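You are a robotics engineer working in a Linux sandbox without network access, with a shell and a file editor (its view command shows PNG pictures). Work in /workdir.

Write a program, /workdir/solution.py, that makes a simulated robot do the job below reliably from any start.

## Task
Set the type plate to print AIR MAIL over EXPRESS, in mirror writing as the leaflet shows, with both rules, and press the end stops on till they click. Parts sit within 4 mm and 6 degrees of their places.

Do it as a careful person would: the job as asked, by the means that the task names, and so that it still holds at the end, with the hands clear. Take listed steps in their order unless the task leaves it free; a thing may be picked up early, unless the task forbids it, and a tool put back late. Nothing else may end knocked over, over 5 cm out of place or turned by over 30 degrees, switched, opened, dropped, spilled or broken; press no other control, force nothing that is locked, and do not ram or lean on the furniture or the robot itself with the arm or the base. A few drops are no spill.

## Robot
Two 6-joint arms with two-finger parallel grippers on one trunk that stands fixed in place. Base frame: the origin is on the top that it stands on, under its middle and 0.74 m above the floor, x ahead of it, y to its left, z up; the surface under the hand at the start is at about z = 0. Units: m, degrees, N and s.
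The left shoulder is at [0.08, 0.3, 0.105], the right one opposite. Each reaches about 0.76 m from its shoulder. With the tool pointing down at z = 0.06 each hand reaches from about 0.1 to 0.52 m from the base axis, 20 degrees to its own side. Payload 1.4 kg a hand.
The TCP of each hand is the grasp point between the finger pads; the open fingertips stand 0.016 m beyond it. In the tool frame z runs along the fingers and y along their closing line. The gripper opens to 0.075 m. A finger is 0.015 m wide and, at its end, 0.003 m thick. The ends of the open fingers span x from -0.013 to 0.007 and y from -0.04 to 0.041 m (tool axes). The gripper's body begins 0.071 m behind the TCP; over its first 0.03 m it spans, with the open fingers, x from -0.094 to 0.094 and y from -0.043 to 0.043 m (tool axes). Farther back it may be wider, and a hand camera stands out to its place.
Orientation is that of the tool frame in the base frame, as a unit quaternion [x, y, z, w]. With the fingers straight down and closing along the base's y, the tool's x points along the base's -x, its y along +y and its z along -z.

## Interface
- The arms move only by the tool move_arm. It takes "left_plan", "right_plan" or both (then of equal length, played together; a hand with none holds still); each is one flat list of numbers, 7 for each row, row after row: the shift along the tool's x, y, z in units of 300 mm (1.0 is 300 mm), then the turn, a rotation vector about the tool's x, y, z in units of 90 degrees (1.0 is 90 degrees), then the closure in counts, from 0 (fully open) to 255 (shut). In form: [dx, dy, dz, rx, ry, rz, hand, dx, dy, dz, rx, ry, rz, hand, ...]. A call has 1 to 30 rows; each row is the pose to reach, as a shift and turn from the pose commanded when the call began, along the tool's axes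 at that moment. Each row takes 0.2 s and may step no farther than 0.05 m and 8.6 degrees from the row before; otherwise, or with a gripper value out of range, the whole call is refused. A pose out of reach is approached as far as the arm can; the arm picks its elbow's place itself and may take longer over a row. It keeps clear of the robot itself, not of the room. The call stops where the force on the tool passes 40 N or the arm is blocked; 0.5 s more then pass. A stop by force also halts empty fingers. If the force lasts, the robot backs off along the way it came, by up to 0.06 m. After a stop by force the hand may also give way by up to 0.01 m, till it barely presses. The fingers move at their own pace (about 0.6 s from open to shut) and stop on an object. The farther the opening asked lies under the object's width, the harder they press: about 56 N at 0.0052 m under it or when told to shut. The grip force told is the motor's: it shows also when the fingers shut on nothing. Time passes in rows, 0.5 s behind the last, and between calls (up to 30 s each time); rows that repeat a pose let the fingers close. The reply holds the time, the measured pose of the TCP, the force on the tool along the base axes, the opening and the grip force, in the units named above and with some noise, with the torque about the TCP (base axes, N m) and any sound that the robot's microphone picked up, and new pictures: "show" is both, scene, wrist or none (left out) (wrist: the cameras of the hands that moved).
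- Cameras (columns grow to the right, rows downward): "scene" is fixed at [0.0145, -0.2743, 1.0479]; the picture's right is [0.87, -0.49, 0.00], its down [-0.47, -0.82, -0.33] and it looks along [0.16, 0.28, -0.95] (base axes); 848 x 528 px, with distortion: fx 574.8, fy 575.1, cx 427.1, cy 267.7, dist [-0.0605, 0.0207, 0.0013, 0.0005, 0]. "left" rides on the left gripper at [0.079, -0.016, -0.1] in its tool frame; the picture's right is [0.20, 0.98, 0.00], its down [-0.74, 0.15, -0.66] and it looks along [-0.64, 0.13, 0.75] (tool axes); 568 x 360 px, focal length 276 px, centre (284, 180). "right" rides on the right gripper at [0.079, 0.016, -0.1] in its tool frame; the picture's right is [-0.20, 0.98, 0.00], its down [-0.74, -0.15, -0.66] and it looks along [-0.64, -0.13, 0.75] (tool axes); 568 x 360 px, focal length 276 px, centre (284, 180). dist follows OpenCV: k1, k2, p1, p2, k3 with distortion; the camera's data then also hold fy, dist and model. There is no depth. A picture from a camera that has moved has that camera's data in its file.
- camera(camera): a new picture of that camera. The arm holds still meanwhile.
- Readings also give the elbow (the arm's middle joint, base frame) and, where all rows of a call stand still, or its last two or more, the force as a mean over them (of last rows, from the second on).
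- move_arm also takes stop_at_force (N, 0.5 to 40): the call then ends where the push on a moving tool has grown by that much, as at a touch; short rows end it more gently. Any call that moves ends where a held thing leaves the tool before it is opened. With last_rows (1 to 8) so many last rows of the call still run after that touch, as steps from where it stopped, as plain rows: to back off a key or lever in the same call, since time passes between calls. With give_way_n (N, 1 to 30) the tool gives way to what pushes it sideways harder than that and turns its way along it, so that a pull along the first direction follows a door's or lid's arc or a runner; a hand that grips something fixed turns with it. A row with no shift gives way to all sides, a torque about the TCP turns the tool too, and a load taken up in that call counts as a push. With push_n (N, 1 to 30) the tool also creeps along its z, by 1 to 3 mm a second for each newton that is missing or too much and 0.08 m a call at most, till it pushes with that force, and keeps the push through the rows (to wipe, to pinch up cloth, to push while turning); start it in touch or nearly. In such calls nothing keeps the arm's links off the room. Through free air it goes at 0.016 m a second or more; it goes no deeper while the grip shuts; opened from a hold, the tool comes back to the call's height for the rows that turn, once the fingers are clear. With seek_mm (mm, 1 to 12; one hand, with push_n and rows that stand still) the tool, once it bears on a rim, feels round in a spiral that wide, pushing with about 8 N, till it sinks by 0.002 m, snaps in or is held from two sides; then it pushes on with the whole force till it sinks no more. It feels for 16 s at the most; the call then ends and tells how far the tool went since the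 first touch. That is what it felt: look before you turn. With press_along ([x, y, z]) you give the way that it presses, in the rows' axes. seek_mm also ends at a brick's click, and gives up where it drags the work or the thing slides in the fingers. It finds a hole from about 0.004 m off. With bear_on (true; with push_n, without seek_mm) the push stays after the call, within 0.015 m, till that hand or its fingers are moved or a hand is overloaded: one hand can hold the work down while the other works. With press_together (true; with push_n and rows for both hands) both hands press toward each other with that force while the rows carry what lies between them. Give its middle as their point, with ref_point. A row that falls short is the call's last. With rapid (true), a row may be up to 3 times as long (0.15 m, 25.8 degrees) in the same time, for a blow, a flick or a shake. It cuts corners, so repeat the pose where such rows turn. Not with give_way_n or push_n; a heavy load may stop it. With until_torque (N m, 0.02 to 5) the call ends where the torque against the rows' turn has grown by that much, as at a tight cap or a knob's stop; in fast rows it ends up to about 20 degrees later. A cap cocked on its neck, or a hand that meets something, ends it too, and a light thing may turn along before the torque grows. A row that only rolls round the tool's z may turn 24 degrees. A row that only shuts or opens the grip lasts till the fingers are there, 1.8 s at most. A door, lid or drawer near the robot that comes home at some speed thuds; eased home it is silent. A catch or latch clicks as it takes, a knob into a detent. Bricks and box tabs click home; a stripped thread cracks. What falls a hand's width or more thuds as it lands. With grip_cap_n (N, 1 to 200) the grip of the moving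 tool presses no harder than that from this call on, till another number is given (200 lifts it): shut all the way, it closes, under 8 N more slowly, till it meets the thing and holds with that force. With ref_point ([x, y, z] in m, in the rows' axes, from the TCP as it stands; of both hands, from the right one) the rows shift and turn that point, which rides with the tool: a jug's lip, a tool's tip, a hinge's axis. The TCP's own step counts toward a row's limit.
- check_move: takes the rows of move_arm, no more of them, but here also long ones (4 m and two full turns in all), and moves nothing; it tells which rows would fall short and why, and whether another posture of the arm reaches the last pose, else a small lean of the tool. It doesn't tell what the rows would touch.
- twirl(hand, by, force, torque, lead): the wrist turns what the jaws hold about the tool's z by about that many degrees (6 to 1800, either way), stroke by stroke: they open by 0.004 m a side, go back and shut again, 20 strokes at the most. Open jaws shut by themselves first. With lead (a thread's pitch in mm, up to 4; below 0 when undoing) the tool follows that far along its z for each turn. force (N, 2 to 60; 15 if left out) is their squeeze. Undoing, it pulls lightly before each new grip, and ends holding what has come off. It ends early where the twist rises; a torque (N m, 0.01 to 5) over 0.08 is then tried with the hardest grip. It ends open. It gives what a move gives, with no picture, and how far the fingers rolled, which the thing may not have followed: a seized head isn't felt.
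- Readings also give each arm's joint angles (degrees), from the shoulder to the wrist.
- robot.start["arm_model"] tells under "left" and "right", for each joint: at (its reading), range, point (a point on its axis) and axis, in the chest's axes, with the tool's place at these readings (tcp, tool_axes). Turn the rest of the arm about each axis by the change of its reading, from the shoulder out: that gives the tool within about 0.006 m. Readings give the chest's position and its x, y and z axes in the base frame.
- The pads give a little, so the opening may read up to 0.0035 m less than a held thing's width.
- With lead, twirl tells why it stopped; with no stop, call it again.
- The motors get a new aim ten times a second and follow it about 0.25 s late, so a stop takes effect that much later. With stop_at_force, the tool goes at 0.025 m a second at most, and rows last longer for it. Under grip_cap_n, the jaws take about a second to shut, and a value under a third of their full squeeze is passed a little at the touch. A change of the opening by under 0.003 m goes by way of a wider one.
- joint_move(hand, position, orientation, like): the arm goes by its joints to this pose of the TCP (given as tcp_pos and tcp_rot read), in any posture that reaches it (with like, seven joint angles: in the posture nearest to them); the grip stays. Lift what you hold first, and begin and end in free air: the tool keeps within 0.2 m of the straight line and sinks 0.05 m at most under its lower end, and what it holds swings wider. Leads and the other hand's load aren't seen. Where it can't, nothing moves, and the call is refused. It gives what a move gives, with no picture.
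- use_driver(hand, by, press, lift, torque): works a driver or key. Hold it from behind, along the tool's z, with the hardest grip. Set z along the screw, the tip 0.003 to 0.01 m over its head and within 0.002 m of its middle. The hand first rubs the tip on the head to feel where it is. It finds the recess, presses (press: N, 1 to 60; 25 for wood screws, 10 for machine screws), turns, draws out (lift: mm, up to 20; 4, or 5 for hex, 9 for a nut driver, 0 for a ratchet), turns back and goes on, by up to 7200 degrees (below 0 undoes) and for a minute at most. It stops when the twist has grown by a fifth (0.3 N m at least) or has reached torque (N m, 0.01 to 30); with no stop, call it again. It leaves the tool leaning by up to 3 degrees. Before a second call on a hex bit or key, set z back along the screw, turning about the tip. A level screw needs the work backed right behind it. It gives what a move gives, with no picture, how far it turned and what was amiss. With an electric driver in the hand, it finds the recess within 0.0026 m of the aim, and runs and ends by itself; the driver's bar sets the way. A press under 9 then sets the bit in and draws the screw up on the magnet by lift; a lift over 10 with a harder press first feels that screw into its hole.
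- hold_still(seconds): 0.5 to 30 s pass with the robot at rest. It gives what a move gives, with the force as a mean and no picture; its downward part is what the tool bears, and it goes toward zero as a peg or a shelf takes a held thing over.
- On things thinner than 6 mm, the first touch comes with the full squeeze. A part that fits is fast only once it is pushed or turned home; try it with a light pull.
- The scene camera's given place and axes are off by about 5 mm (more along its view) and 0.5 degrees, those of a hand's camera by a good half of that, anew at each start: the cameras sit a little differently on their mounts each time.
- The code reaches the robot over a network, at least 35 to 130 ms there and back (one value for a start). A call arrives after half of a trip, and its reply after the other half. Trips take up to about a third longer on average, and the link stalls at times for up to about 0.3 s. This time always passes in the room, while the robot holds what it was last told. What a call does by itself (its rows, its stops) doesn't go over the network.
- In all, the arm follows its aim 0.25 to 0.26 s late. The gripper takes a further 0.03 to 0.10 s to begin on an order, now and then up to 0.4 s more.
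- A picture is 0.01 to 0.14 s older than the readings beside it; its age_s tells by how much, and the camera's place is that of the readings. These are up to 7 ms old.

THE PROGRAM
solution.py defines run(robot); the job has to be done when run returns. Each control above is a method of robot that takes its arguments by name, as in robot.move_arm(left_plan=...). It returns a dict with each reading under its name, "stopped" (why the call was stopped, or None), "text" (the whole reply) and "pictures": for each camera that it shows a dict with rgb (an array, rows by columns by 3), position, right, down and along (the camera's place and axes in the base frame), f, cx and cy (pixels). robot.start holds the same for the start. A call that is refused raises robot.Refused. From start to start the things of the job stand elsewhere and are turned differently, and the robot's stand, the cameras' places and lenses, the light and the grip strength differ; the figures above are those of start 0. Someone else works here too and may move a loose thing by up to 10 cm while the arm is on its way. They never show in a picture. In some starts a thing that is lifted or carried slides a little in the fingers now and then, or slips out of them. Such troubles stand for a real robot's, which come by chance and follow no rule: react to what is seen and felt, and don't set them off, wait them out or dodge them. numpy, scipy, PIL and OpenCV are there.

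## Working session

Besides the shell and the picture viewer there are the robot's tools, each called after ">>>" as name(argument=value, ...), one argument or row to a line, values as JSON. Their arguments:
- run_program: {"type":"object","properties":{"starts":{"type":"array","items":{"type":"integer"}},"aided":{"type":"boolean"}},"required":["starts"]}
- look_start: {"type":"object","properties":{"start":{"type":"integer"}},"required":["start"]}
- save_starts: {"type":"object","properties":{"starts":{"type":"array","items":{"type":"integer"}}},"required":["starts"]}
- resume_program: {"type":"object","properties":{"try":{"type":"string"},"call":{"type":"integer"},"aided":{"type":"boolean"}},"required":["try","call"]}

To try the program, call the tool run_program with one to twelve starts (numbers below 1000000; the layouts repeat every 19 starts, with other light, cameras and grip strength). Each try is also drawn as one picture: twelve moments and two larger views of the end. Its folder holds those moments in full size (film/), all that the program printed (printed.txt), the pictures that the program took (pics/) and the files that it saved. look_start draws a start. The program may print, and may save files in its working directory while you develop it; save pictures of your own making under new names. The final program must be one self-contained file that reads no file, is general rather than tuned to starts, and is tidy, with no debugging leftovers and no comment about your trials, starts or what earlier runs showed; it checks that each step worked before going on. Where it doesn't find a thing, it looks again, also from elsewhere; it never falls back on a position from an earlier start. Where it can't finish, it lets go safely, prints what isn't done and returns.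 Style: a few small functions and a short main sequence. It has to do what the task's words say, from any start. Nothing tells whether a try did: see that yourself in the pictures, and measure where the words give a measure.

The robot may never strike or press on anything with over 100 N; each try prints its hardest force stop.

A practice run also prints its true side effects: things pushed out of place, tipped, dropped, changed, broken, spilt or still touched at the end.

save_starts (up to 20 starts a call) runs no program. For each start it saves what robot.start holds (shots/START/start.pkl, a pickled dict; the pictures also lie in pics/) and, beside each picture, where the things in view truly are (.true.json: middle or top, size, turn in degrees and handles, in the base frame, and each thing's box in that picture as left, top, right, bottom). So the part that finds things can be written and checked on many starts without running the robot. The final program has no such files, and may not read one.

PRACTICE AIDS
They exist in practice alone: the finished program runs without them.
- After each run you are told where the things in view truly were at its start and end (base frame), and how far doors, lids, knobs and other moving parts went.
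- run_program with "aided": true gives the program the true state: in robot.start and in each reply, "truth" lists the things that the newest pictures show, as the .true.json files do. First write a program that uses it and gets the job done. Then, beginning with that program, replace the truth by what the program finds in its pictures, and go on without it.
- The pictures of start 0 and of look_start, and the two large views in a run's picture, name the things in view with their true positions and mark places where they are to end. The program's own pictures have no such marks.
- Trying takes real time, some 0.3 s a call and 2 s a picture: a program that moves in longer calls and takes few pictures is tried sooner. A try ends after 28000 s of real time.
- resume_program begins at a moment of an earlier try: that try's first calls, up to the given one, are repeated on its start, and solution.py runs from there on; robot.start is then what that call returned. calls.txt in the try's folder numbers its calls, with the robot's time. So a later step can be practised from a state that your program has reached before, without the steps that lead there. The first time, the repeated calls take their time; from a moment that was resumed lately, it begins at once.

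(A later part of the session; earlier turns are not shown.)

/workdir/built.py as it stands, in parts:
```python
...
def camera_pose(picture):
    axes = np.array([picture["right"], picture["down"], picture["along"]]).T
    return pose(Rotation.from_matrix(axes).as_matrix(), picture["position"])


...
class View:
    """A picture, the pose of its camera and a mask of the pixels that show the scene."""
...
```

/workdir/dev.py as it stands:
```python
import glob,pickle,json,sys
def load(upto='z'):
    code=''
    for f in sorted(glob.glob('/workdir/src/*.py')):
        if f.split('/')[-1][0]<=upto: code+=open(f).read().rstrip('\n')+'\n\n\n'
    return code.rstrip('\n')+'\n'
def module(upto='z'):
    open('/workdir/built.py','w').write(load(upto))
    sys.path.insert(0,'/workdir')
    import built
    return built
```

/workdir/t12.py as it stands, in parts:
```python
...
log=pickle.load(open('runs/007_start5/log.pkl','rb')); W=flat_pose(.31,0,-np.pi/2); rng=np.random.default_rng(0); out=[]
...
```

```bash
cd /workdir && cat src/c_view.py src/d_shapes.py && cat exp.py && cat mont.py
```

```text
# ---------------------------------------------------------------- pictures and edge fitting

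BRIGHT = np.array([1, 1, 1]) / 3
WARM = np.array([1, -0.5, -0.5])
RED = np.array([1, -1.6, 0.6])
NOT_GREEN = np.array([1, -2.0, 1])


def camera_pose(picture):
    axes = np.array([picture["right"], picture["down"], picture["along"]]).T
    return pose(Rotation.from_matrix(axes).as_matrix(), picture["position"])


def sample(image, pixels):
    """Image values at fractional pixels; zero outside the image."""
    grid = np.clip(pixels, -99, 9999).astype(np.float32).reshape(len(pixels), -1, 2)
    return cv2.remap(image, grid, None, cv2.INTER_LINEAR).reshape(pixels.shape[:-1] + image.shape[2:])


class View:
    """A picture, the pose of its camera and a mask of the pixels that show the scene."""

    def __init__(self, picture, camera):
        self.rgb = cv2.GaussianBlur(picture["rgb"].astype(np.float32), (0, 0), 0.6)
        self.camera = camera
        self.focal = np.array([picture["f"], picture.get("fy", picture["f"])])
        self.centre = np.array([picture["cx"], picture["cy"]]) - 0.5
        self.lens = np.array(picture.get("dist", np.zeros(5)), float)
        self.clear = np.ones(self.rgb.shape[:2], np.float32)

    def project(self, points):
        local = apply(inv(self.camera), points)
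        depth = np.maximum(local[..., 2], 0.005)
        x, y = local[..., 0] / depth, local[..., 1] / depth
        if self.lens.any():
            k1, k2, p1, p2, k3 = self.lens
            square = np.minimum(x * x + y * y, 2.0)
            gain = 1 + square * (k1 + square * (k2 + square * k3))
            x, y = (x * gain + 2 * p1 * x * y + p2 * (square + 2 * x * x),
                    y * gain + 2 * p2 * x * y + p1 * (square + 2 * y * y))
        return np.stack([x, y], -1) * self.focal + self.centre

    def on_level(self, pixels, height):
        """Points where the rays of these pixels meet a level plane."""
        flat = (np.reshape(pixels, (-1, 2)) - self.centre) / self.focal
        if self.lens.any():
            flat = cv2.undistortPoints(flat[:, None], np.eye(3), self.lens)[:, 0]
        rays = np.column_stack([flat, np.ones(len(flat))]) @ self.camera[:3, :3].T
        return self.camera[:3, 3] + rays * ((height - self.camera[2, 3]) / np.minimum(rays[:, 2:], -1e-3))

    def pixel_size(self, point):
        return np.linalg.norm(point - self.camera[:3, 3]) / self.focal[0]

    def outline(self, points):
        """Mask of the convex hull of these points."""
        hull = cv2.convexHull(np.round(np.clip(self.project(points), -3000, 3000) * 8).astype(np.int32))
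        return cv2.fillConvexPoly(np.zeros(self.clear.shape, np.uint8), hull, 1, shift=3)

    def without(self, bodies, margin=2):
        """The same view with these convex bodies masked out."""
        hidden = np.zeros(self.clear.shape, np.uint8)
        for body in bodies:
            hidden |= self.outline(body)
        other = copy.copy(self)
        other.clear = self.clear * (1 - cv2.dilate(hidden, np.ones((2 * margin + 1,) * 2, np.uint8)))
        return other


def edge(start, end, outward, contrast, step=4 * MM):
    """Rows of [middle, half span, outward, contrast]; the colour contrast falls toward outward."""
    start, end = np.asarray(start, float), np.asarray(end, float)
    count = max(1, round(np.linalg.norm(end - start) / step))
    middles = start + (np.arange(count)[:, None] + 0.5) / count * (end - start)
    rest = np.concatenate([(end - start) / count * 0.4, outward, contrast])
    return np.hstack([middles, np.tile(rest, (count, 1))])


def find_edges(view, frame, edges, reach):
    """For each visible edge piece: its row, the image normal, the pixel found and whether one was found."""
    points = apply(frame, edges[:, :3])
    middle = view.project(points)
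    span = view.project(points + edges[:, 3:6] @ frame[:3, :3].T) - middle
    outward = view.project(points + edges[:, 6:9] @ frame[:3, :3].T * MM) - middle
    normal = unit(span[:, ::-1] * [1, -1])
    normal *= np.sign((normal * outward).sum(1))[:, None]
    offsets = np.arange(-reach - 1, reach + 1.01, 0.5)
    grid = (middle[:, None, None] + offsets[:, None, None] * normal[:, None, None]
            + np.linspace(-1, 1, 5)[:, None] * span[:, None, None])
    clear = sample(view.clear, grid).min(2) > 0.99
    colours = sample(view.rgb, grid).mean(2)
    profile = (colours * edges[:, None, 9:12]).sum(2) / (colours.mean((1, 2))[:, None] + 15)
    fall = (profile[:, :-2] - profile[:, 2:]) * (clear[:, :-2] & clear[:, 2:])
    offsets = offsets[1:-1]
    best = np.argmax((fall * np.exp(-0.5 * (offsets / reach) ** 2))[:, 1:-1], 1) + 1
    before, peak, after = (fall[np.arange(len(edges)), best + k] for k in (-1, 0, 1))
    offset = offsets[best] + 0.25 * np.clip((after - before) / (2 * peak - before - after + 1e-9), -2, 2)
    found = (peak > 0.045) & (peak >= 0.9 * np.maximum(before, after)) & (before != 0) & (after != 0)
    seen = clear[:, np.abs(np.arange(clear.shape[1]) - clear.shape[1] // 2) <= 3].all(1)
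    return edges[seen], normal[seen], (middle + offset[:, None] * normal)[seen], found[seen]


@dataclass
class Fit:
    frame: np.ndarray
    information: np.ndarray
    hits: int
    share: float

    def spread(self):
        """Standard deviations of the pose that the picture alone supports."""
        return np.sqrt(np.diag(np.linalg.inv(self.information + np.eye(6))))


def fit_edges(view, model, guess, leeway, reaches=(6, 4, 2.5, 2), start=None):
    """Move a model from its guessed pose, held back by the leeway, till its edges lie on those in the picture."""
    frame, prior = guess if start is None else start, np.diag(1 / np.asarray(leeway) ** 2)
    for reach in reaches:
        edges, normal, target, found = find_edges(view, frame, model(apply(inv(frame), view.camera[:3, 3])), reach)
        if found.sum() < 6:
            return Fit(frame, np.zeros((6, 6)), 0, 0.0)
        points, normal, target = edges[found, :3], normal[found], target[found]
        for _ in range(3):
            world = apply(frame, points)
            pixels = view.project(world)
            miss = ((pixels - target) * normal).sum(1)
            moved = view.project(world + 1e-5 * frame[:3, :3].T[:, None])
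            slope = ((moved - pixels) * normal).sum(2).T / 1e-5
            jacobian = np.hstack([slope, np.cross(points, slope)])
            weight = 1 / (1 + (miss / (0.25 * reach)) ** 2) / max(0.6, 0.25 * reach) ** 2
            information = jacobian.T @ (jacobian * weight[:, None])
            pull = jacobian.T @ (weight * miss) + prior @ untwist(inv(guess) @ frame)
            frame = frame @ twist(-np.linalg.solve(information + prior, pull))
    hits = int((np.abs(miss) < 0.9).sum())
    return Fit(frame, information, hits, hits / len(edges))
# ---------------------------------------------------------------- shapes of the parts, the plate and the hand

BODY, RELIEF, STROKE = 20 * MM, 23 * MM, 1.75 * MM
BOWL = [(6.5, -10), (6.5, 10), (-3.3, 10), (-6.5, 7), (-6.5, 2), (-3.3, -0.8), (6.5, -0.8)]
GLYPHS = {
    "A": [[(-6.5, -10), (0, 10), (6.5, -10)], [(-4, -3.8), (4, -3.8)]],
    "E": [[(-6.5, 10), (6.5, 10), (6.5, -10), (-6.5, -10)], [(6.5, 0), (-3.5, 0)]],
    "I": [[(0, 10), (0, -10)], [(-3.3, 10), (3.3, 10)], [(-3.3, -10), (3.3, -10)]],
    "L": [[(6.5, 10), (6.5, -10), (-6.5, -10)]],
    "M": [[(-6.5, -10), (-6.5, 10), (0, -3), (6.5, 10), (6.5, -10)]],
    "N": [[(6.5, -10), (6.5, 10), (-6.5, -10), (-6.5, 10)]],
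    "P": [BOWL],
    "R": [BOWL, [(0, -0.8), (-6.5, -10)]],
    "S": [[(-6.5, 7), (-3.3, 10), (3.3, 10), (6.5, 7), (6.5, 3), (-6.5, -3), (-6.5, -7), (-3.3, -10), (3.3, -10),
           (6.5, -7)]],
    "T": [[(-6.5, 10), (6.5, 10)], [(0, 10), (0, -10)]],
    "X": [[(-6.5, -10), (6.5, 10)], [(6.5, -10), (-6.5, 10)]],
}
QUADRANTS = np.array([[1.0, -1, 0], [1, 1, 0], [-1, 1, 0], [-1, -1, 0]])
FACES = np.array([[1.0, 0, 0], [0, 1, 0], [-1, 0, 0], [0, -1, 0]])


def box(half_x, half_y, low, high):
    return np.vstack([QUADRANTS * [half_x, half_y, 0] + UP * z for z in (low, high)])


class Type:
    """A wooden block or rule with raised red strokes; its frame lies in the middle of its foot."""

    def __init__(self, half, lines, turns):
        self.half, self.turns = np.array(half) * MM, turns
        self.strokes = [np.array(pair) * MM for line in lines for pair in zip(line, line[1:])]
        self.corners = box(*self.half, 0, BODY)
        self.hull = box(*self.half, 0, RELIEF if lines else BODY)
        self.ink_edges = self.stroke_edges()

    def ink_distance(self, points):
        distance = np.full(points.shape[:-1], 1.0)
        for a, b in self.strokes:
            along, local = unit(b - a), points[..., :2] - (a + b) / 2
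            beyond = np.abs(local @ along) - np.linalg.norm(b - a) / 2 + 0.3 * MM
            distance = np.minimum(distance, np.maximum(beyond, np.abs(local @ [-along[1], along[0]])) - STROKE)
        return distance

    def stroke_edges(self):
        rows = [np.zeros((0, 12))]
        for a, b in self.strokes:
            a, b = np.append(a, RELIEF), np.append(b, RELIEF)
            for outward in np.cross(UP, unit(b - a)) * [[1], [-1]]:
                rows.append(edge(a + outward * STROKE, b + outward * STROKE, outward, RED, self.half[0] / 10 + 3 * MM))
        rows = np.vstack(rows)
        return rows[self.ink_distance(rows[:, :3] + 1.6 * MM * rows[:, 6:9]) > 1.2 * MM]

    def edges(self, eye):
        """Edges that can be seen from this point."""
        foot, rows = self.corners[:4], []
        facing = ((eye - foot) * FACES).sum(1) > 0
        for i, j in zip(range(4), (1, 2, 3, 0)):
            inset, step = unit(foot[j] - foot[i]) * 1.5 * MM, max(np.linalg.norm(foot[j] - foot[i]) / 16, 3.5 * MM)
            a, b = foot[i] + inset, foot[j] - inset
            rows.append(edge(a + UP * BODY, b + UP * BODY, FACES[i], BRIGHT if facing[i] else WARM, step))
            if facing[i]:
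                rows.append(edge(a, b, FACES[i] - UP, WARM, step))
            if facing[i] != facing[j]:
                rows.append(edge(foot[j] + UP * 2 * MM, foot[j] + UP * 18 * MM, FACES[i] + FACES[j], WARM))
        rows = np.vstack(rows)
        sight = eye - rows[:, :3]
        behind_ink = self.ink_distance(rows[:, :3] + sight * (RELIEF - rows[:, 2:3]) / sight[:, 2:]) < 1.2 * MM
        return np.vstack([rows[~(behind_ink & (rows[:, 2] > 19 * MM))], self.ink_edges])


class EndStop:
    """A black cylinder with a hole underneath."""

    def __init__(self, radius, height):
        self.half, self.height, self.turns = np.array([radius, radius]), height, 12
        angles = np.arange(24) * np.pi / 12
        self.ring = np.column_stack([np.cos(angles), np.sin(angles), 0 * angles])
        self.hull = self.corners = np.vstack([self.ring * radius, self.ring * radius + UP * height])

    def edges(self, eye):
        radius, rows = self.half[0], []
        for outward in self.ring:
            rim, span = outward * radius, np.cross(UP, outward) * radius / 8
            facing = unit((eye - rim)[:2]) @ outward[:2]
            if facing > 0.15:
                rows.append(edge(rim - span, rim + span, outward - UP, -BRIGHT))
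            elif facing < -0.15:
                rows.append(edge(rim - span + UP * self.height, rim + span + UP * self.height, outward, -BRIGHT))
        grazing = np.arccos(radius / max(np.linalg.norm(eye[:2]), 1.01 * radius))
        for sign in (1, -1):
            outward = turn(UP * sign * grazing) @ unit(eye * [1, 1, 0])
            rim = outward * radius
            rows.append(edge(rim + UP * 2 * MM, rim + UP * (self.height - 2 * MM), outward, -BRIGHT))
        return np.vstack(rows)


SHAPES = {letter: Type((10, 14), lines, 2 if letter in "INSX" else 1) for letter, lines in GLYPHS.items()}
SHAPES["blank"] = Type((10, 14), [], 2)
SHAPES["rule"] = Type((80, 5), [[(-76.5, 0), (76.5, 0)]], 2)
SHAPES["stop"] = EndStop(10 * MM, 20 * MM)

# The plate's frame lies on the table under its middle: x along the lines, y toward the upper line.
PLATE_HALF, PLATE_TOP, PLATE_FLOOR = np.array([104, 82.1]) * MM, 14 * MM, 8 * MM
CHANNELS = np.array([[-94.3, 92.5, 26, 14.15], [-84.1, 82.4, -26, 14.15],
                     [-80.15, 80.15, 68, 5.1], [-80.15, 80.15, -68, 5.1]]) * MM
PINS = np.array([[-82.2, 26], [-72.0, -26]]) * MM
PITCH = 20.3 * MM
PLATE_HULL = box(*PLATE_HALF, 0, PLATE_TOP)


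def plate_edges(eye):
    """The plate's rim, and the upper and lower edges of the dark channel walls that face this point."""
    rim = PLATE_HULL[4:]
    rows = [edge(rim[i], rim[(i + 1) % 4], FACES[i], NOT_GREEN, 12 * MM)[1:-1] for i in range(4)]
    for left, right, middle, half in CHANNELS:
        corners = QUADRANTS * [(right - left) / 2, half, 0] + [(left + right) / 2, middle, 0]
        for i, outward in enumerate(FACES):
            a, b = corners[i], corners[(i + 1) % 4]
            inset = unit(b - a) * 2 * MM
            for z, way in ((PLATE_TOP - 0.45 * MM, UP), (PLATE_FLOOR - 0.25 * MM, -UP)):
                wall = edge(a + inset + UP * z, b - inset + UP * z, way, -BRIGHT, (6 + 6 * (i % 2)) * MM)
                sight = eye - wall[:, :3]
                slope = -(sight @ outward) / sight[:, 2]
                breadth = -(sight @ outward) / (sight ** 2).sum(1)
                open_floor = (way[2] > 0) | (i % 2 == 0) | (slope * 6 * MM < 2 * half - 3 * MM)
                rows.append(wall[(breadth > 1.3) & open_floor])
    return np.vstack(rows)


# Finger outline in the tool frame: x, distance outward from the pad, z.
FINGER_TIP, FINGER_KNEE, FINGER_ROOT, BACK_TIP, BACK_ROOT = np.array(
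    [[6.71, 2.59, 14.92], [6.96, 7.37, -12.27], [7.53, 23.76, -52.78], [-5.66, -0.33, 14.01], [-45.5, 1.48, -30.99]]) * MM
FINGER_HULLS = [np.array(points) * MM for points in (
    [[7, 2.6, 16], [7, -0.4, 16], [-5.5, -0.4, 16], [-5.5, 2.6, 16], [7, 7.4, -12], [7, 1, -12], [-29, 1, -12]],
    [[7, 7.4, -12], [7, 1, -12], [-29, 1, -12], [8, 25, -53], [8, 25, -75], [8, 2, -75], [-70, 2, -60], [-70, 25, -60]])]
PALM = box(0.052, 0.05, -0.1, -0.062) - [0.035, 0, 0]
FULL_OPENING, TIP_DEPTH = 75 * MM, 16 * MM


def on_finger(points, sign, opening):
    return points * [1, sign, 1] + [0, sign * opening / 2, 0]


def hand_bodies(opening):
    return [on_finger(hull, sign, opening) for hull in FINGER_HULLS for sign in (1, -1)] + [PALM]


def open_finger_edges(_eye):
    rows = []
    for sign in (1, -1):
        tip, knee, root, back_tip, back_root = on_finger(
            np.array([FINGER_TIP, FINGER_KNEE, FINGER_ROOT, BACK_TIP, BACK_ROOT]), sign, FULL_OPENING)
        rows += [edge(tip, knee, (0, sign, 0), -BRIGHT)[1:], edge(knee, root, (0, sign, 0), -BRIGHT)[1:-2],
                 edge(back_tip, back_root, (-0.3, -sign, 0.2), -BRIGHT)[1:-4]]
    return np.vstack(rows)


def camera_mount(side):
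    """Nominal pose of a hand's camera in the tool frame."""
    axes = [[0.2030 * side, -0.7387, -0.6427], [0.9792, 0.1536 * side, 0.1328 * side], [0, -0.6563, 0.7545]]
    return pose(Rotation.from_matrix(axes).as_matrix(), (0.0786, -0.0164 * side, -0.1001))
import sys; sys.path.insert(0,'/workdir')
import dev; dev.module('b')
from built import *
import pickle
class A:
    def __init__(s,robot,h): s.robot=robot; s.h=h; s.side=SIDES[h]; s.log=[]; s.grip=0
    def note(s,r,tag):
        s.r=r; s.tcp=pose(Rotation.from_quat(r[s.h+'_tcp_rot']).as_matrix(),r[s.h+'_tcp_pos'])
        s.log.append(dict(tag=tag,h=s.h,cmd=s.cmd.copy(),tcp=s.tcp,r=r)); return r
    def jm(s,T,tag='jm'):
        try: r=s.robot.joint_move(hand=s.h,position=T[:3,3].tolist(),orientation=Rotation.from_matrix(T[:3,:3]).as_quat().tolist())
        except s.robot.Refused as e: print('refused',T[:3,3],e); return None
        s.cmd=T; return s.note(r,tag)
    def rows(s,Ts,tag='',grip=None,**k):
        if grip is not None: s.grip=grip
        plan=[]
        for T in Ts:
            d=untwist(inv(s.cmd)@T); plan+=list(map(float,np.r_[d[:3]/.3,d[3:]/(np.pi/2),s.grip]))
        r=s.robot.move_arm(**{s.h+'_plan':plan},**k); s.cmd=Ts[-1]; return s.note(r,tag)
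    def to(s,T,tag='',hold=0,**k):
        d=untwist(inv(s.cmd)@T); n=int(max(np.linalg.norm(d[:3])/.04,np.linalg.norm(d[3:])/.13))+1
        return s.rows([blend(s.cmd,T,(i+1)/n) for i in range(n)]+[T]*hold,tag,**k)
import sys,cv2,numpy as np
def mont(files,out,cols=2,scale=1.0,rot=False):
    ims=[]
    for f in files:
        im=cv2.imread(f) if isinstance(f,str) else f
        if rot: im=im[::-1,::-1].copy()
        im=cv2.resize(im,None,fx=scale,fy=scale,interpolation=cv2.INTER_CUBIC if scale>1 else cv2.INTER_AREA)
        if isinstance(f,str): cv2.putText(im,f.split('/')[-1][:-4],(5,15),0,0.5,(0,255,255),1)
        ims.append(im)
    h=max(i.shape[0] for i in ims); w=max(i.shape[1] for i in ims)
    ims=[cv2.copyMakeBorder(i,0,h-i.shape[0],0,w-i.shape[1],cv2.BORDER_CONSTANT) for i in ims]
    while len(ims)%cols: ims.append(np.zeros_like(ims[0]))
    cv2.imwrite(out,np.vstack([np.hstack(ims[i:i+cols]) for i in range(0,len(ims),cols)]))
if __name__=='__main__':
    mont(sys.argv[4:],'/workdir/v/m.png',int(sys.argv[1]),float(sys.argv[2]),sys.argv[3]=='r')
```

View /workdir/start0/pics/000_scene.png

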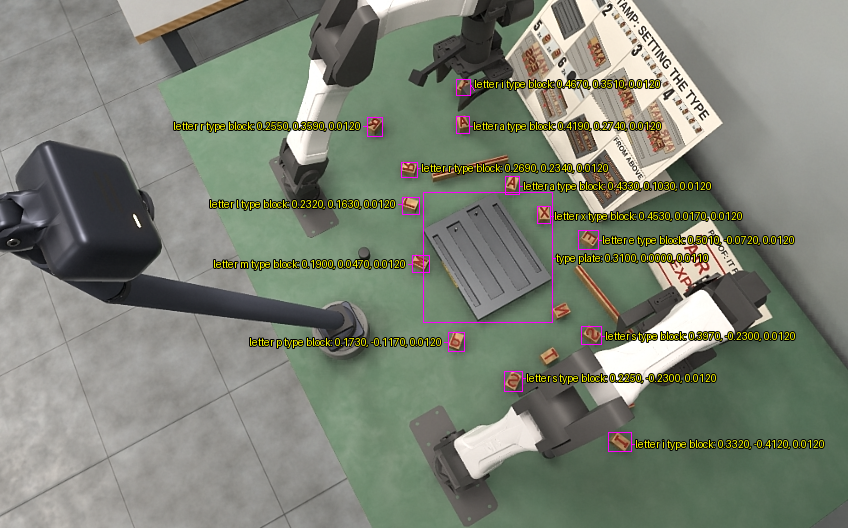

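```bash
cd /workdir && cat t12.py && cat t7.py && ls runs runs/004_start0 && cat shots/0/pics/*scene*.true.json | head -c 1500; python3 -c "
import pickle,cv2
L=pickle.load(open('runs/004_start0/log.pkl','rb'))
h,r=L[12]
im=r['pictures'][h]['rgb'][...,::-1]
cv2.imwrite('v/m.png',cv2.resize(im,None,fx=2.4,fy=2.4,interpolation=cv2.INTER_CUBIC))
"
```

```text
import dev; dev.module('d')
from built import *
import pickle,time
from mont import mont
np.set_printoptions(precision=2,suppress=True,linewidth=190)
log=pickle.load(open('runs/007_start5/log.pkl','rb')); W=flat_pose(.31,0,-np.pi/2); rng=np.random.default_rng(0); out=[]
def draw(v,F,E,reach=2):
    im=cv2.resize(v.rgb[...,::-1].astype(np.uint8)*1,None,fx=1.4,fy=1.4); im[cv2.resize(v.clear,None,fx=1.4,fy=1.4)<.5]//=2
    e,n,t,f=find_edges(v,F,E,reach); p=v.project(apply(F,e[:,:3]))
    for a,b,nn,ff in zip(p,t,n,f): cv2.circle(im,tuple(np.round((a+.5)*1.4-.5).astype(int).tolist()),1,(0,255,0) if ff and abs((a-b)@nn)<.9 else (0,0,255),-1)
    return im
for h in SIDES:
    sd=SIDES[h]; L=[e for e in log if e['h']==h and e['tag']=='view']; M=camera_mount(sd)
    ft=fit_edges(View(L[0]['r']['pictures'][h],M),open_finger_edges,np.eye(4),[.003]*3+[.004]*3,(14,10,6,4,2.5)); Mt=inv(ft.frame)@M; print(h,untwist(ft.frame)*1e3,ft.hits,ft.share)
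    F=None; rows=[]
    for e in L:
        p=e['r']['pictures'][h]; tool=camera_pose(p)@inv(M); v=View(p,tool@Mt).without([apply(tool,b) for b in hand_bodies(.075)],3)
        if F is None: F=max((fit_edges(v,plate_edges,W,[.03]*3+[.1]*3,(14,10,6,4,3,2),start=W@twist(rng.normal(0,1,6)*[.008,.008,.004,.03,.03,.03])) for k in range(30)),key=lambda f:f.hits).frame
        t=time.time(); f=fit_edges(v,plate_edges,F,[.01]*3+[.05]*3); t=time.time()-t; F=f.frame
        true=W@inv(F)@tool; rows.append(np.r_[e['cmd'][:3,3]/MM,tool[:3,3]/MM,true[:3,3]/MM,inverse(sd,tool)/DEG,(inverse(sd,true)-inverse(sd,tool))/DEG,f.hits,f.share])
    rows=np.array(rows); print(t,f.spread()*[1e3,1e3,1e3,57,57,57],rows[0,-2:]); rows[:,:-2]-=rows[0,:-2]; out.append(draw(v,F,plate_edges(apply(inv(F),v.camera[:3,3]))))
    if h=='left':
        for r in rows: print(r[:3].round(1),r[3:6].round(1),r[6:9].round(1),'q',r[9:12].round(2),'dq',r[15:21])
mont(out,'v/m.png',2,1)
import dev; dev.module('b')
from built import *
import pickle
from scipy.optimize import least_squares
np.set_printoptions(precision=2,suppress=True,linewidth=190)
def camT(p):
    R=np.array([p['right'],p['down'],p['along']]).T; u,_,vt=np.linalg.svd(R); return pose(u@vt,p['position'])
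MASS=[(1,1.0,(0,0,.13)),(2,.8,(.12,0,.05)),(3,.4,(.05,0,.02)),(4,.35,(.02,0,0)),(5,.6,(.08,0,-.01))]
def torques(fr):
    tau=np.zeros(6)
    for l,m,c in MASS:
        p=apply(fr[l],c)
        for j in range(l+1): tau[j]+=np.cross(p-fr[j][:3,3],[0,0,-9.8*m])@(fr[j][:3,:3]@JOINT_AXES[j])
    return tau
for S in (0,5,10):
  cal=pickle.load(open(f'cal{S}.pkl','rb')); log=pickle.load(open(f'runs/006_start{S}/log.pkl','rb'))
  for h in ('left','right'):
    sd=SIDES[h]; D=[]
    M=[inv(e['tcp'])@camT(e['r']['pictures'][h]) for e in log if e['h']==h and e['tag']=='view']
    mt=np.mean([untwist(inv(M[0])@m) for m in M],0); mount=M[0]@twist(mt)
    if S==0:
        with np.printoptions(precision=5): print(mount[:3].ravel(),np.std([untwist(inv(M[0])@m) for m in M],0))
    for hh,r,C in cal:
        if hh!=h: continue
        i=[k for k,e in enumerate(log) if e['r']['time_s']==r['time_s']][0]
        q=inverse(sd,camT(r['pictures'][h])@inv(mount)); dq=q-inverse(sd,log[i-1]['tcp'])
        D.append((q,C,torques(link_frames(sd,q)),np.tanh(dq/DEG/.3)))
    for name,use in [('off+mount',[1,1,0,0,0]),('+sag',[1,1,1,0,0]),('+base',[1,1,1,1,0]),('+lash',[1,1,1,1,1])]:
        sig=np.r_[[2*DEG]*6,[3*MM]*3,[.3*DEG]*3,np.array([0,.3,.3,.5,.5,.5])*DEG,[2*MM]*3,[.3*DEG]*3,[.3*DEG]*6]*np.repeat(use,6)
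        def f(z):
            x=z*sig; out=[]
            for q,C,tau,dr in D:
                T=twist(x[18:24])@forward(sd,q+x[:6]+x[12:18]*tau+x[24:30]*dr)
                e=untwist(inv(T)@C@inv(pose(place=x[6:9])@mount@pose(turn(x[9:12]))))
                out.append(e/np.r_[[.3*MM]*3,[.15*DEG]*3])
            return np.r_[np.concatenate(out),z]
        s=least_squares(f,np.zeros(30),loss='soft_l1',max_nfev=10); x=s.x*sig
        print(S,h,name,'res',np.sqrt((s.fun[:-30].reshape(-1,6)**2).mean(0))*[.3,.3,.3,.15,.15,.15])
        if name=='+lash': print('    off',x[:6]/DEG,'mount',x[6:9]/MM,x[9:12]/DEG,'sag',x[12:18]/DEG,'\n    base',x[18:21]/MM,x[21:24]/DEG,'lash',x[24:]/DEG)
print(np.mean([d[2] for d in D],0),np.std([d[2] for d in D],0))
runs:
002_start1
003_start0
004_start0
006_start0
006_start10
006_start5
007_start5

runs/004_start0:
calls.txt
film
film.png
log.pkl
pics
printed.txt
solution.py
{"time_s": 0.0, "things": [{"name": "type plate", "centre": [0.31, 0.0, 0.011], "size": [0.208, 0.164, 0.021], "yaw": -90.0, "tilt": 0, "foot_top_z": [0.0, 0.021], "box": [423, 192, 552, 322]}, {"name": "letter a type block", "centre": [0.433, 0.103, 0.012], "size": [0.02, 0.028, 0.023], "yaw": -48.0, "tilt": 0, "foot_top_z": [0.0, 0.023], "box": [505, 176, 519, 194]}, {"name": "letter i type block", "centre": [0.332, -0.412, 0.012], "size": [0.02, 0.028, 0.023], "yaw": 22.0, "tilt": 0, "foot_top_z": [0.0, 0.023], "box": [608, 432, 631, 451]}, {"name": "letter r type block", "centre": [0.269, 0.234, 0.012], "size": [0.02, 0.028, 0.023], "yaw": -133.0, "tilt": 0, "foot_top_z": [0.0, 0.023], "box": [401, 162, 417, 177]}, {"name": "blank type block", "centre": [0.427, -0.328, 0.01], "size": [0.02, 0.028, 0.02], "yaw": 73.0, "tilt": 0, "foot_top_z": [0.0, 0.02]}, {"name": "letter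 m type block", "centre": [0.19, 0.047, 0.012], "size": [0.02, 0.028, 0.023], "yaw": 34.0, "tilt": 0, "foot_top_z": [0.0, 0.023], "box": [412, 255, 429, 272]}, {"name": "letter a type block", "centre": [0.419, 0.274, 0.012], "size": [0.02, 0.028, 0.023], "yaw": -14.0, "tilt": 0, "foot_top_z": [0.0, 0.023], "box": [456, 116, 469, 133]}, {"name": "letter i type block", "centre": [0.467, 0.351, 0.012], "size": [0.02, 0.028, 0.023], "yaw": -58.0, "tilt": 0, "foot_top_z": [0.0, 0.023], "box": [456, 79, 470, 95]}, {"name": "letter l type block", "centre": [0.232, 0.163, 0.012], "size": [0.02, 0.028, 0.023], "ya
```

View /workdir/v/m.png

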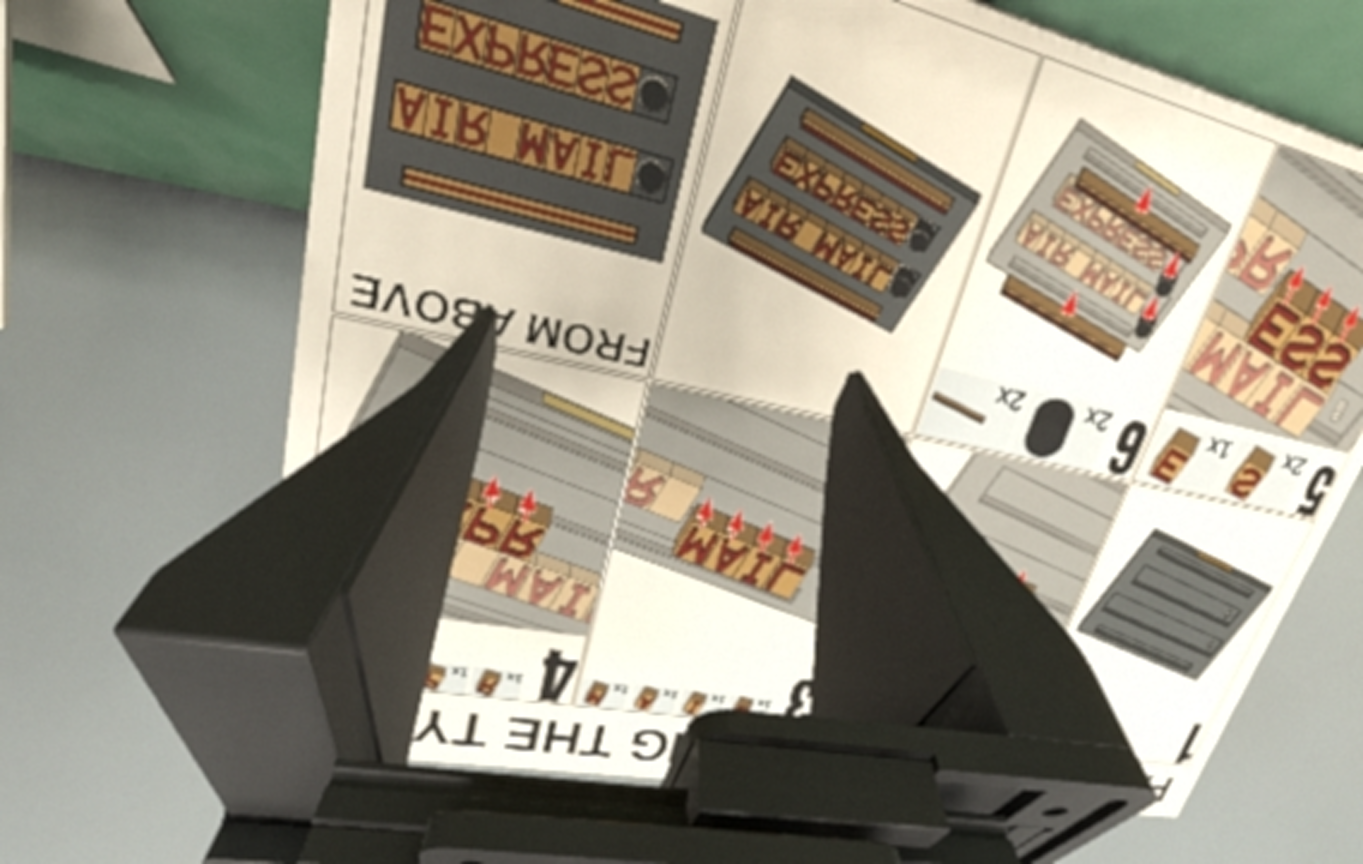

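```bash
cd /workdir && cat > u.py <<'E'
import os; os.environ['OMP_NUM_THREADS']='1'
import dev,pickle,json,glob,time,sys
from mont import mont
import numpy as np
np.set_printoptions(precision=2,suppress=True,linewidth=190)
STARTS=sorted(int(s) for s in os.listdir('/workdir/shots'))
def start(n): return pickle.load(open(f'/workdir/shots/{n}/start.pkl','rb'))
def truth(n,cam='scene'): return json.load(open(glob.glob(f'/workdir/shots/{n}/pics/*{cam}*.true.json')[0]))['things']
def kind_of(name):
    w=name.split()
    return w[1].upper() if w[0]=='letter' else 'blank' if w[0]=='blank' else 'plate' if 'plate' in name else 'rule' if 'rule' in name else 'stop' if 'stop' in name else name
E
cat > t13.py <<'E'
from u import *
dev.module('d')
from built import *
for n in STARTS:
    s=start(n); out=[]
    for cam in ('scene','left','right'):
        p=s['pictures'][cam]; v=View(p,camera_pose(p)); r,g,b=np.moveaxis(v.rgb,2,0)
        green=(g>1.12*r)&(g>1.1*b); G=np.median(v.rgb[green],0)
        near=cv2.dilate(green.astype(np.uint8),np.ones((15,15) if cam=='scene' else (31,31)))>0
        ink=(r>2.2*g)&near; wood=(r>1.12*g)&(r<1.5*g)&(g>1.3*b)&near&(r>1.5*G[0])
        out.append(f'{G.round()} {green.mean():.2f} ink {(np.median(v.rgb[ink],0)/G) if ink.any() else 0} wood {(np.median(v.rgb[wood],0)/G) if wood.any() else 0}')
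    if n<12 or n>50: print(n,out[0],'|',out[1])
E
python3 t13.py
```

```text
0 [104. 127. 103.] 0.37 ink [1.34 0.48 0.41] wood [1.75 1.09 0.99] | [114. 142. 113.] 0.58 ink [1.37 0.38 0.39] wood [1.66 1.05 0.88]
1 [ 84. 110.  93.] 0.41 ink [1.45 0.48 0.44] wood [1.77 1.09 0.93] | [ 94. 127. 112.] 0.62 ink [1.31 0.37 0.39] wood [1.74 1.1  0.93]
2 [ 80. 105.  91.] 0.27 ink [1.25 0.39 0.34] wood [1.7  1.01 0.86] | [ 89. 115. 101.] 0.56 ink [1.28 0.36 0.35] wood [1.58 0.97 0.79]
3 [ 82. 105.  87.] 0.29 ink [1.44 0.5  0.43] wood [1.77 1.05 0.94] | [ 86. 111.  92.] 0.64 ink [1.49 0.43 0.45] wood [1.86 1.16 0.97]
4 [ 79. 107.  96.] 0.11 ink [1.43 0.46 0.4 ] wood [1.72 0.98 0.82] | [110. 144. 130.] 0.39 ink [1.43 0.39 0.43] wood [1.82 1.16 0.97]
5 [ 79. 102.  82.] 0.40 ink [1.47 0.49 0.43] wood [1.82 1.11 0.98] | [ 85. 110.  87.] 0.55 ink [1.4  0.4  0.38] wood [1.74 1.07 0.91]
6 [ 77. 104.  90.] 0.39 ink 0 wood [1.77 1.05 0.9 ] | [ 87. 118. 102.] 0.43 ink [0.02 0.01 0.02] wood 0
7 [ 81. 101.  82.] 0.48 ink [1.37 0.46 0.38] wood [1.9  1.16 1.03] | [ 88. 109.  88.] 0.62 ink [1.57 0.47 0.46] wood [1.98 1.24 1.08]
8 [100. 126. 105.] 0.27 ink 0 wood [1.68 1.05 0.92] | [107. 132. 109.] 0.63 ink [1.31 0.37 0.39] wood [1.76 1.13 0.98]
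9 [ 81. 105.  90.] 0.43 ink [1.32 0.43 0.38] wood [1.86 1.14 0.99] | [ 89. 113.  94.] 0.68 ink [1.36 0.37 0.38] wood [1.89 1.19 1.  ]
10 [63. 87. 78.] 0.04 ink [1.76 0.56 0.56] wood [1.72 1.03 0.86] | [ 83. 115. 104.] 0.17 ink [1.63 0.44 0.47] wood [2.09 1.27 1.04]
11 [ 80. 104.  91.] 0.43 ink [1.29 0.44 0.41] wood [1.74 1.04 0.89] | [ 85. 103.  87.] 0.52 ink [0.06 0.02 0.04] wood [1.92 1.26 1.08]
54 [ 97. 130. 107.] 0.47 ink [1.52 0.5  0.47] wood [1.76 1.05 0.94] | [124. 155. 123.] 0.28 ink [1.52 0.44 0.45] wood [1.82 1.18 1.07]
56 [71. 90. 75.] 0.43 ink [1.47 0.52 0.45] wood [1.81 1.12 0.99] | [ 84. 107.  89.] 0.53 ink [1.53 0.41 0.44] wood [1.93 1.21 1.04]
73 [ 81. 108.  93.] 0.59 ink [1.44 0.46 0.42] wood [1.82 1.08 0.93] | [112. 143. 122.] 0.29 ink [1.52 0.43 0.45] wood [1.84 1.2  1.05]
1000 [ 78. 106.  93.] 0.52 ink [1.35 0.43 0.39] wood [1.86 1.14 0.94] | [ 85. 111.  95.] 0.56 ink [1.57 0.42 0.44] wood [1.92 1.19 1.  ]
5003 [ 83. 112.  99.] 0.33 ink 0 wood [1.69 1.   0.84] | [100. 134. 119.] 0.41 ink 0 wood 0
77777 [ 92. 116.  92.] 0.49 ink [1.43 0.49 0.44] wood [1.75 1.08 0.98] | [ 95. 119.  94.] 0.61 ink [1.43 0.4  0.39] wood [1.8  1.13 0.96]
123456 [ 96. 128. 110.] 0.45 ink 0 wood [1.68 1.01 0.87] | [112. 142. 119.] 0.65 ink [1.41 0.38 0.4 ] wood [1.67 1.04 0.87]
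```

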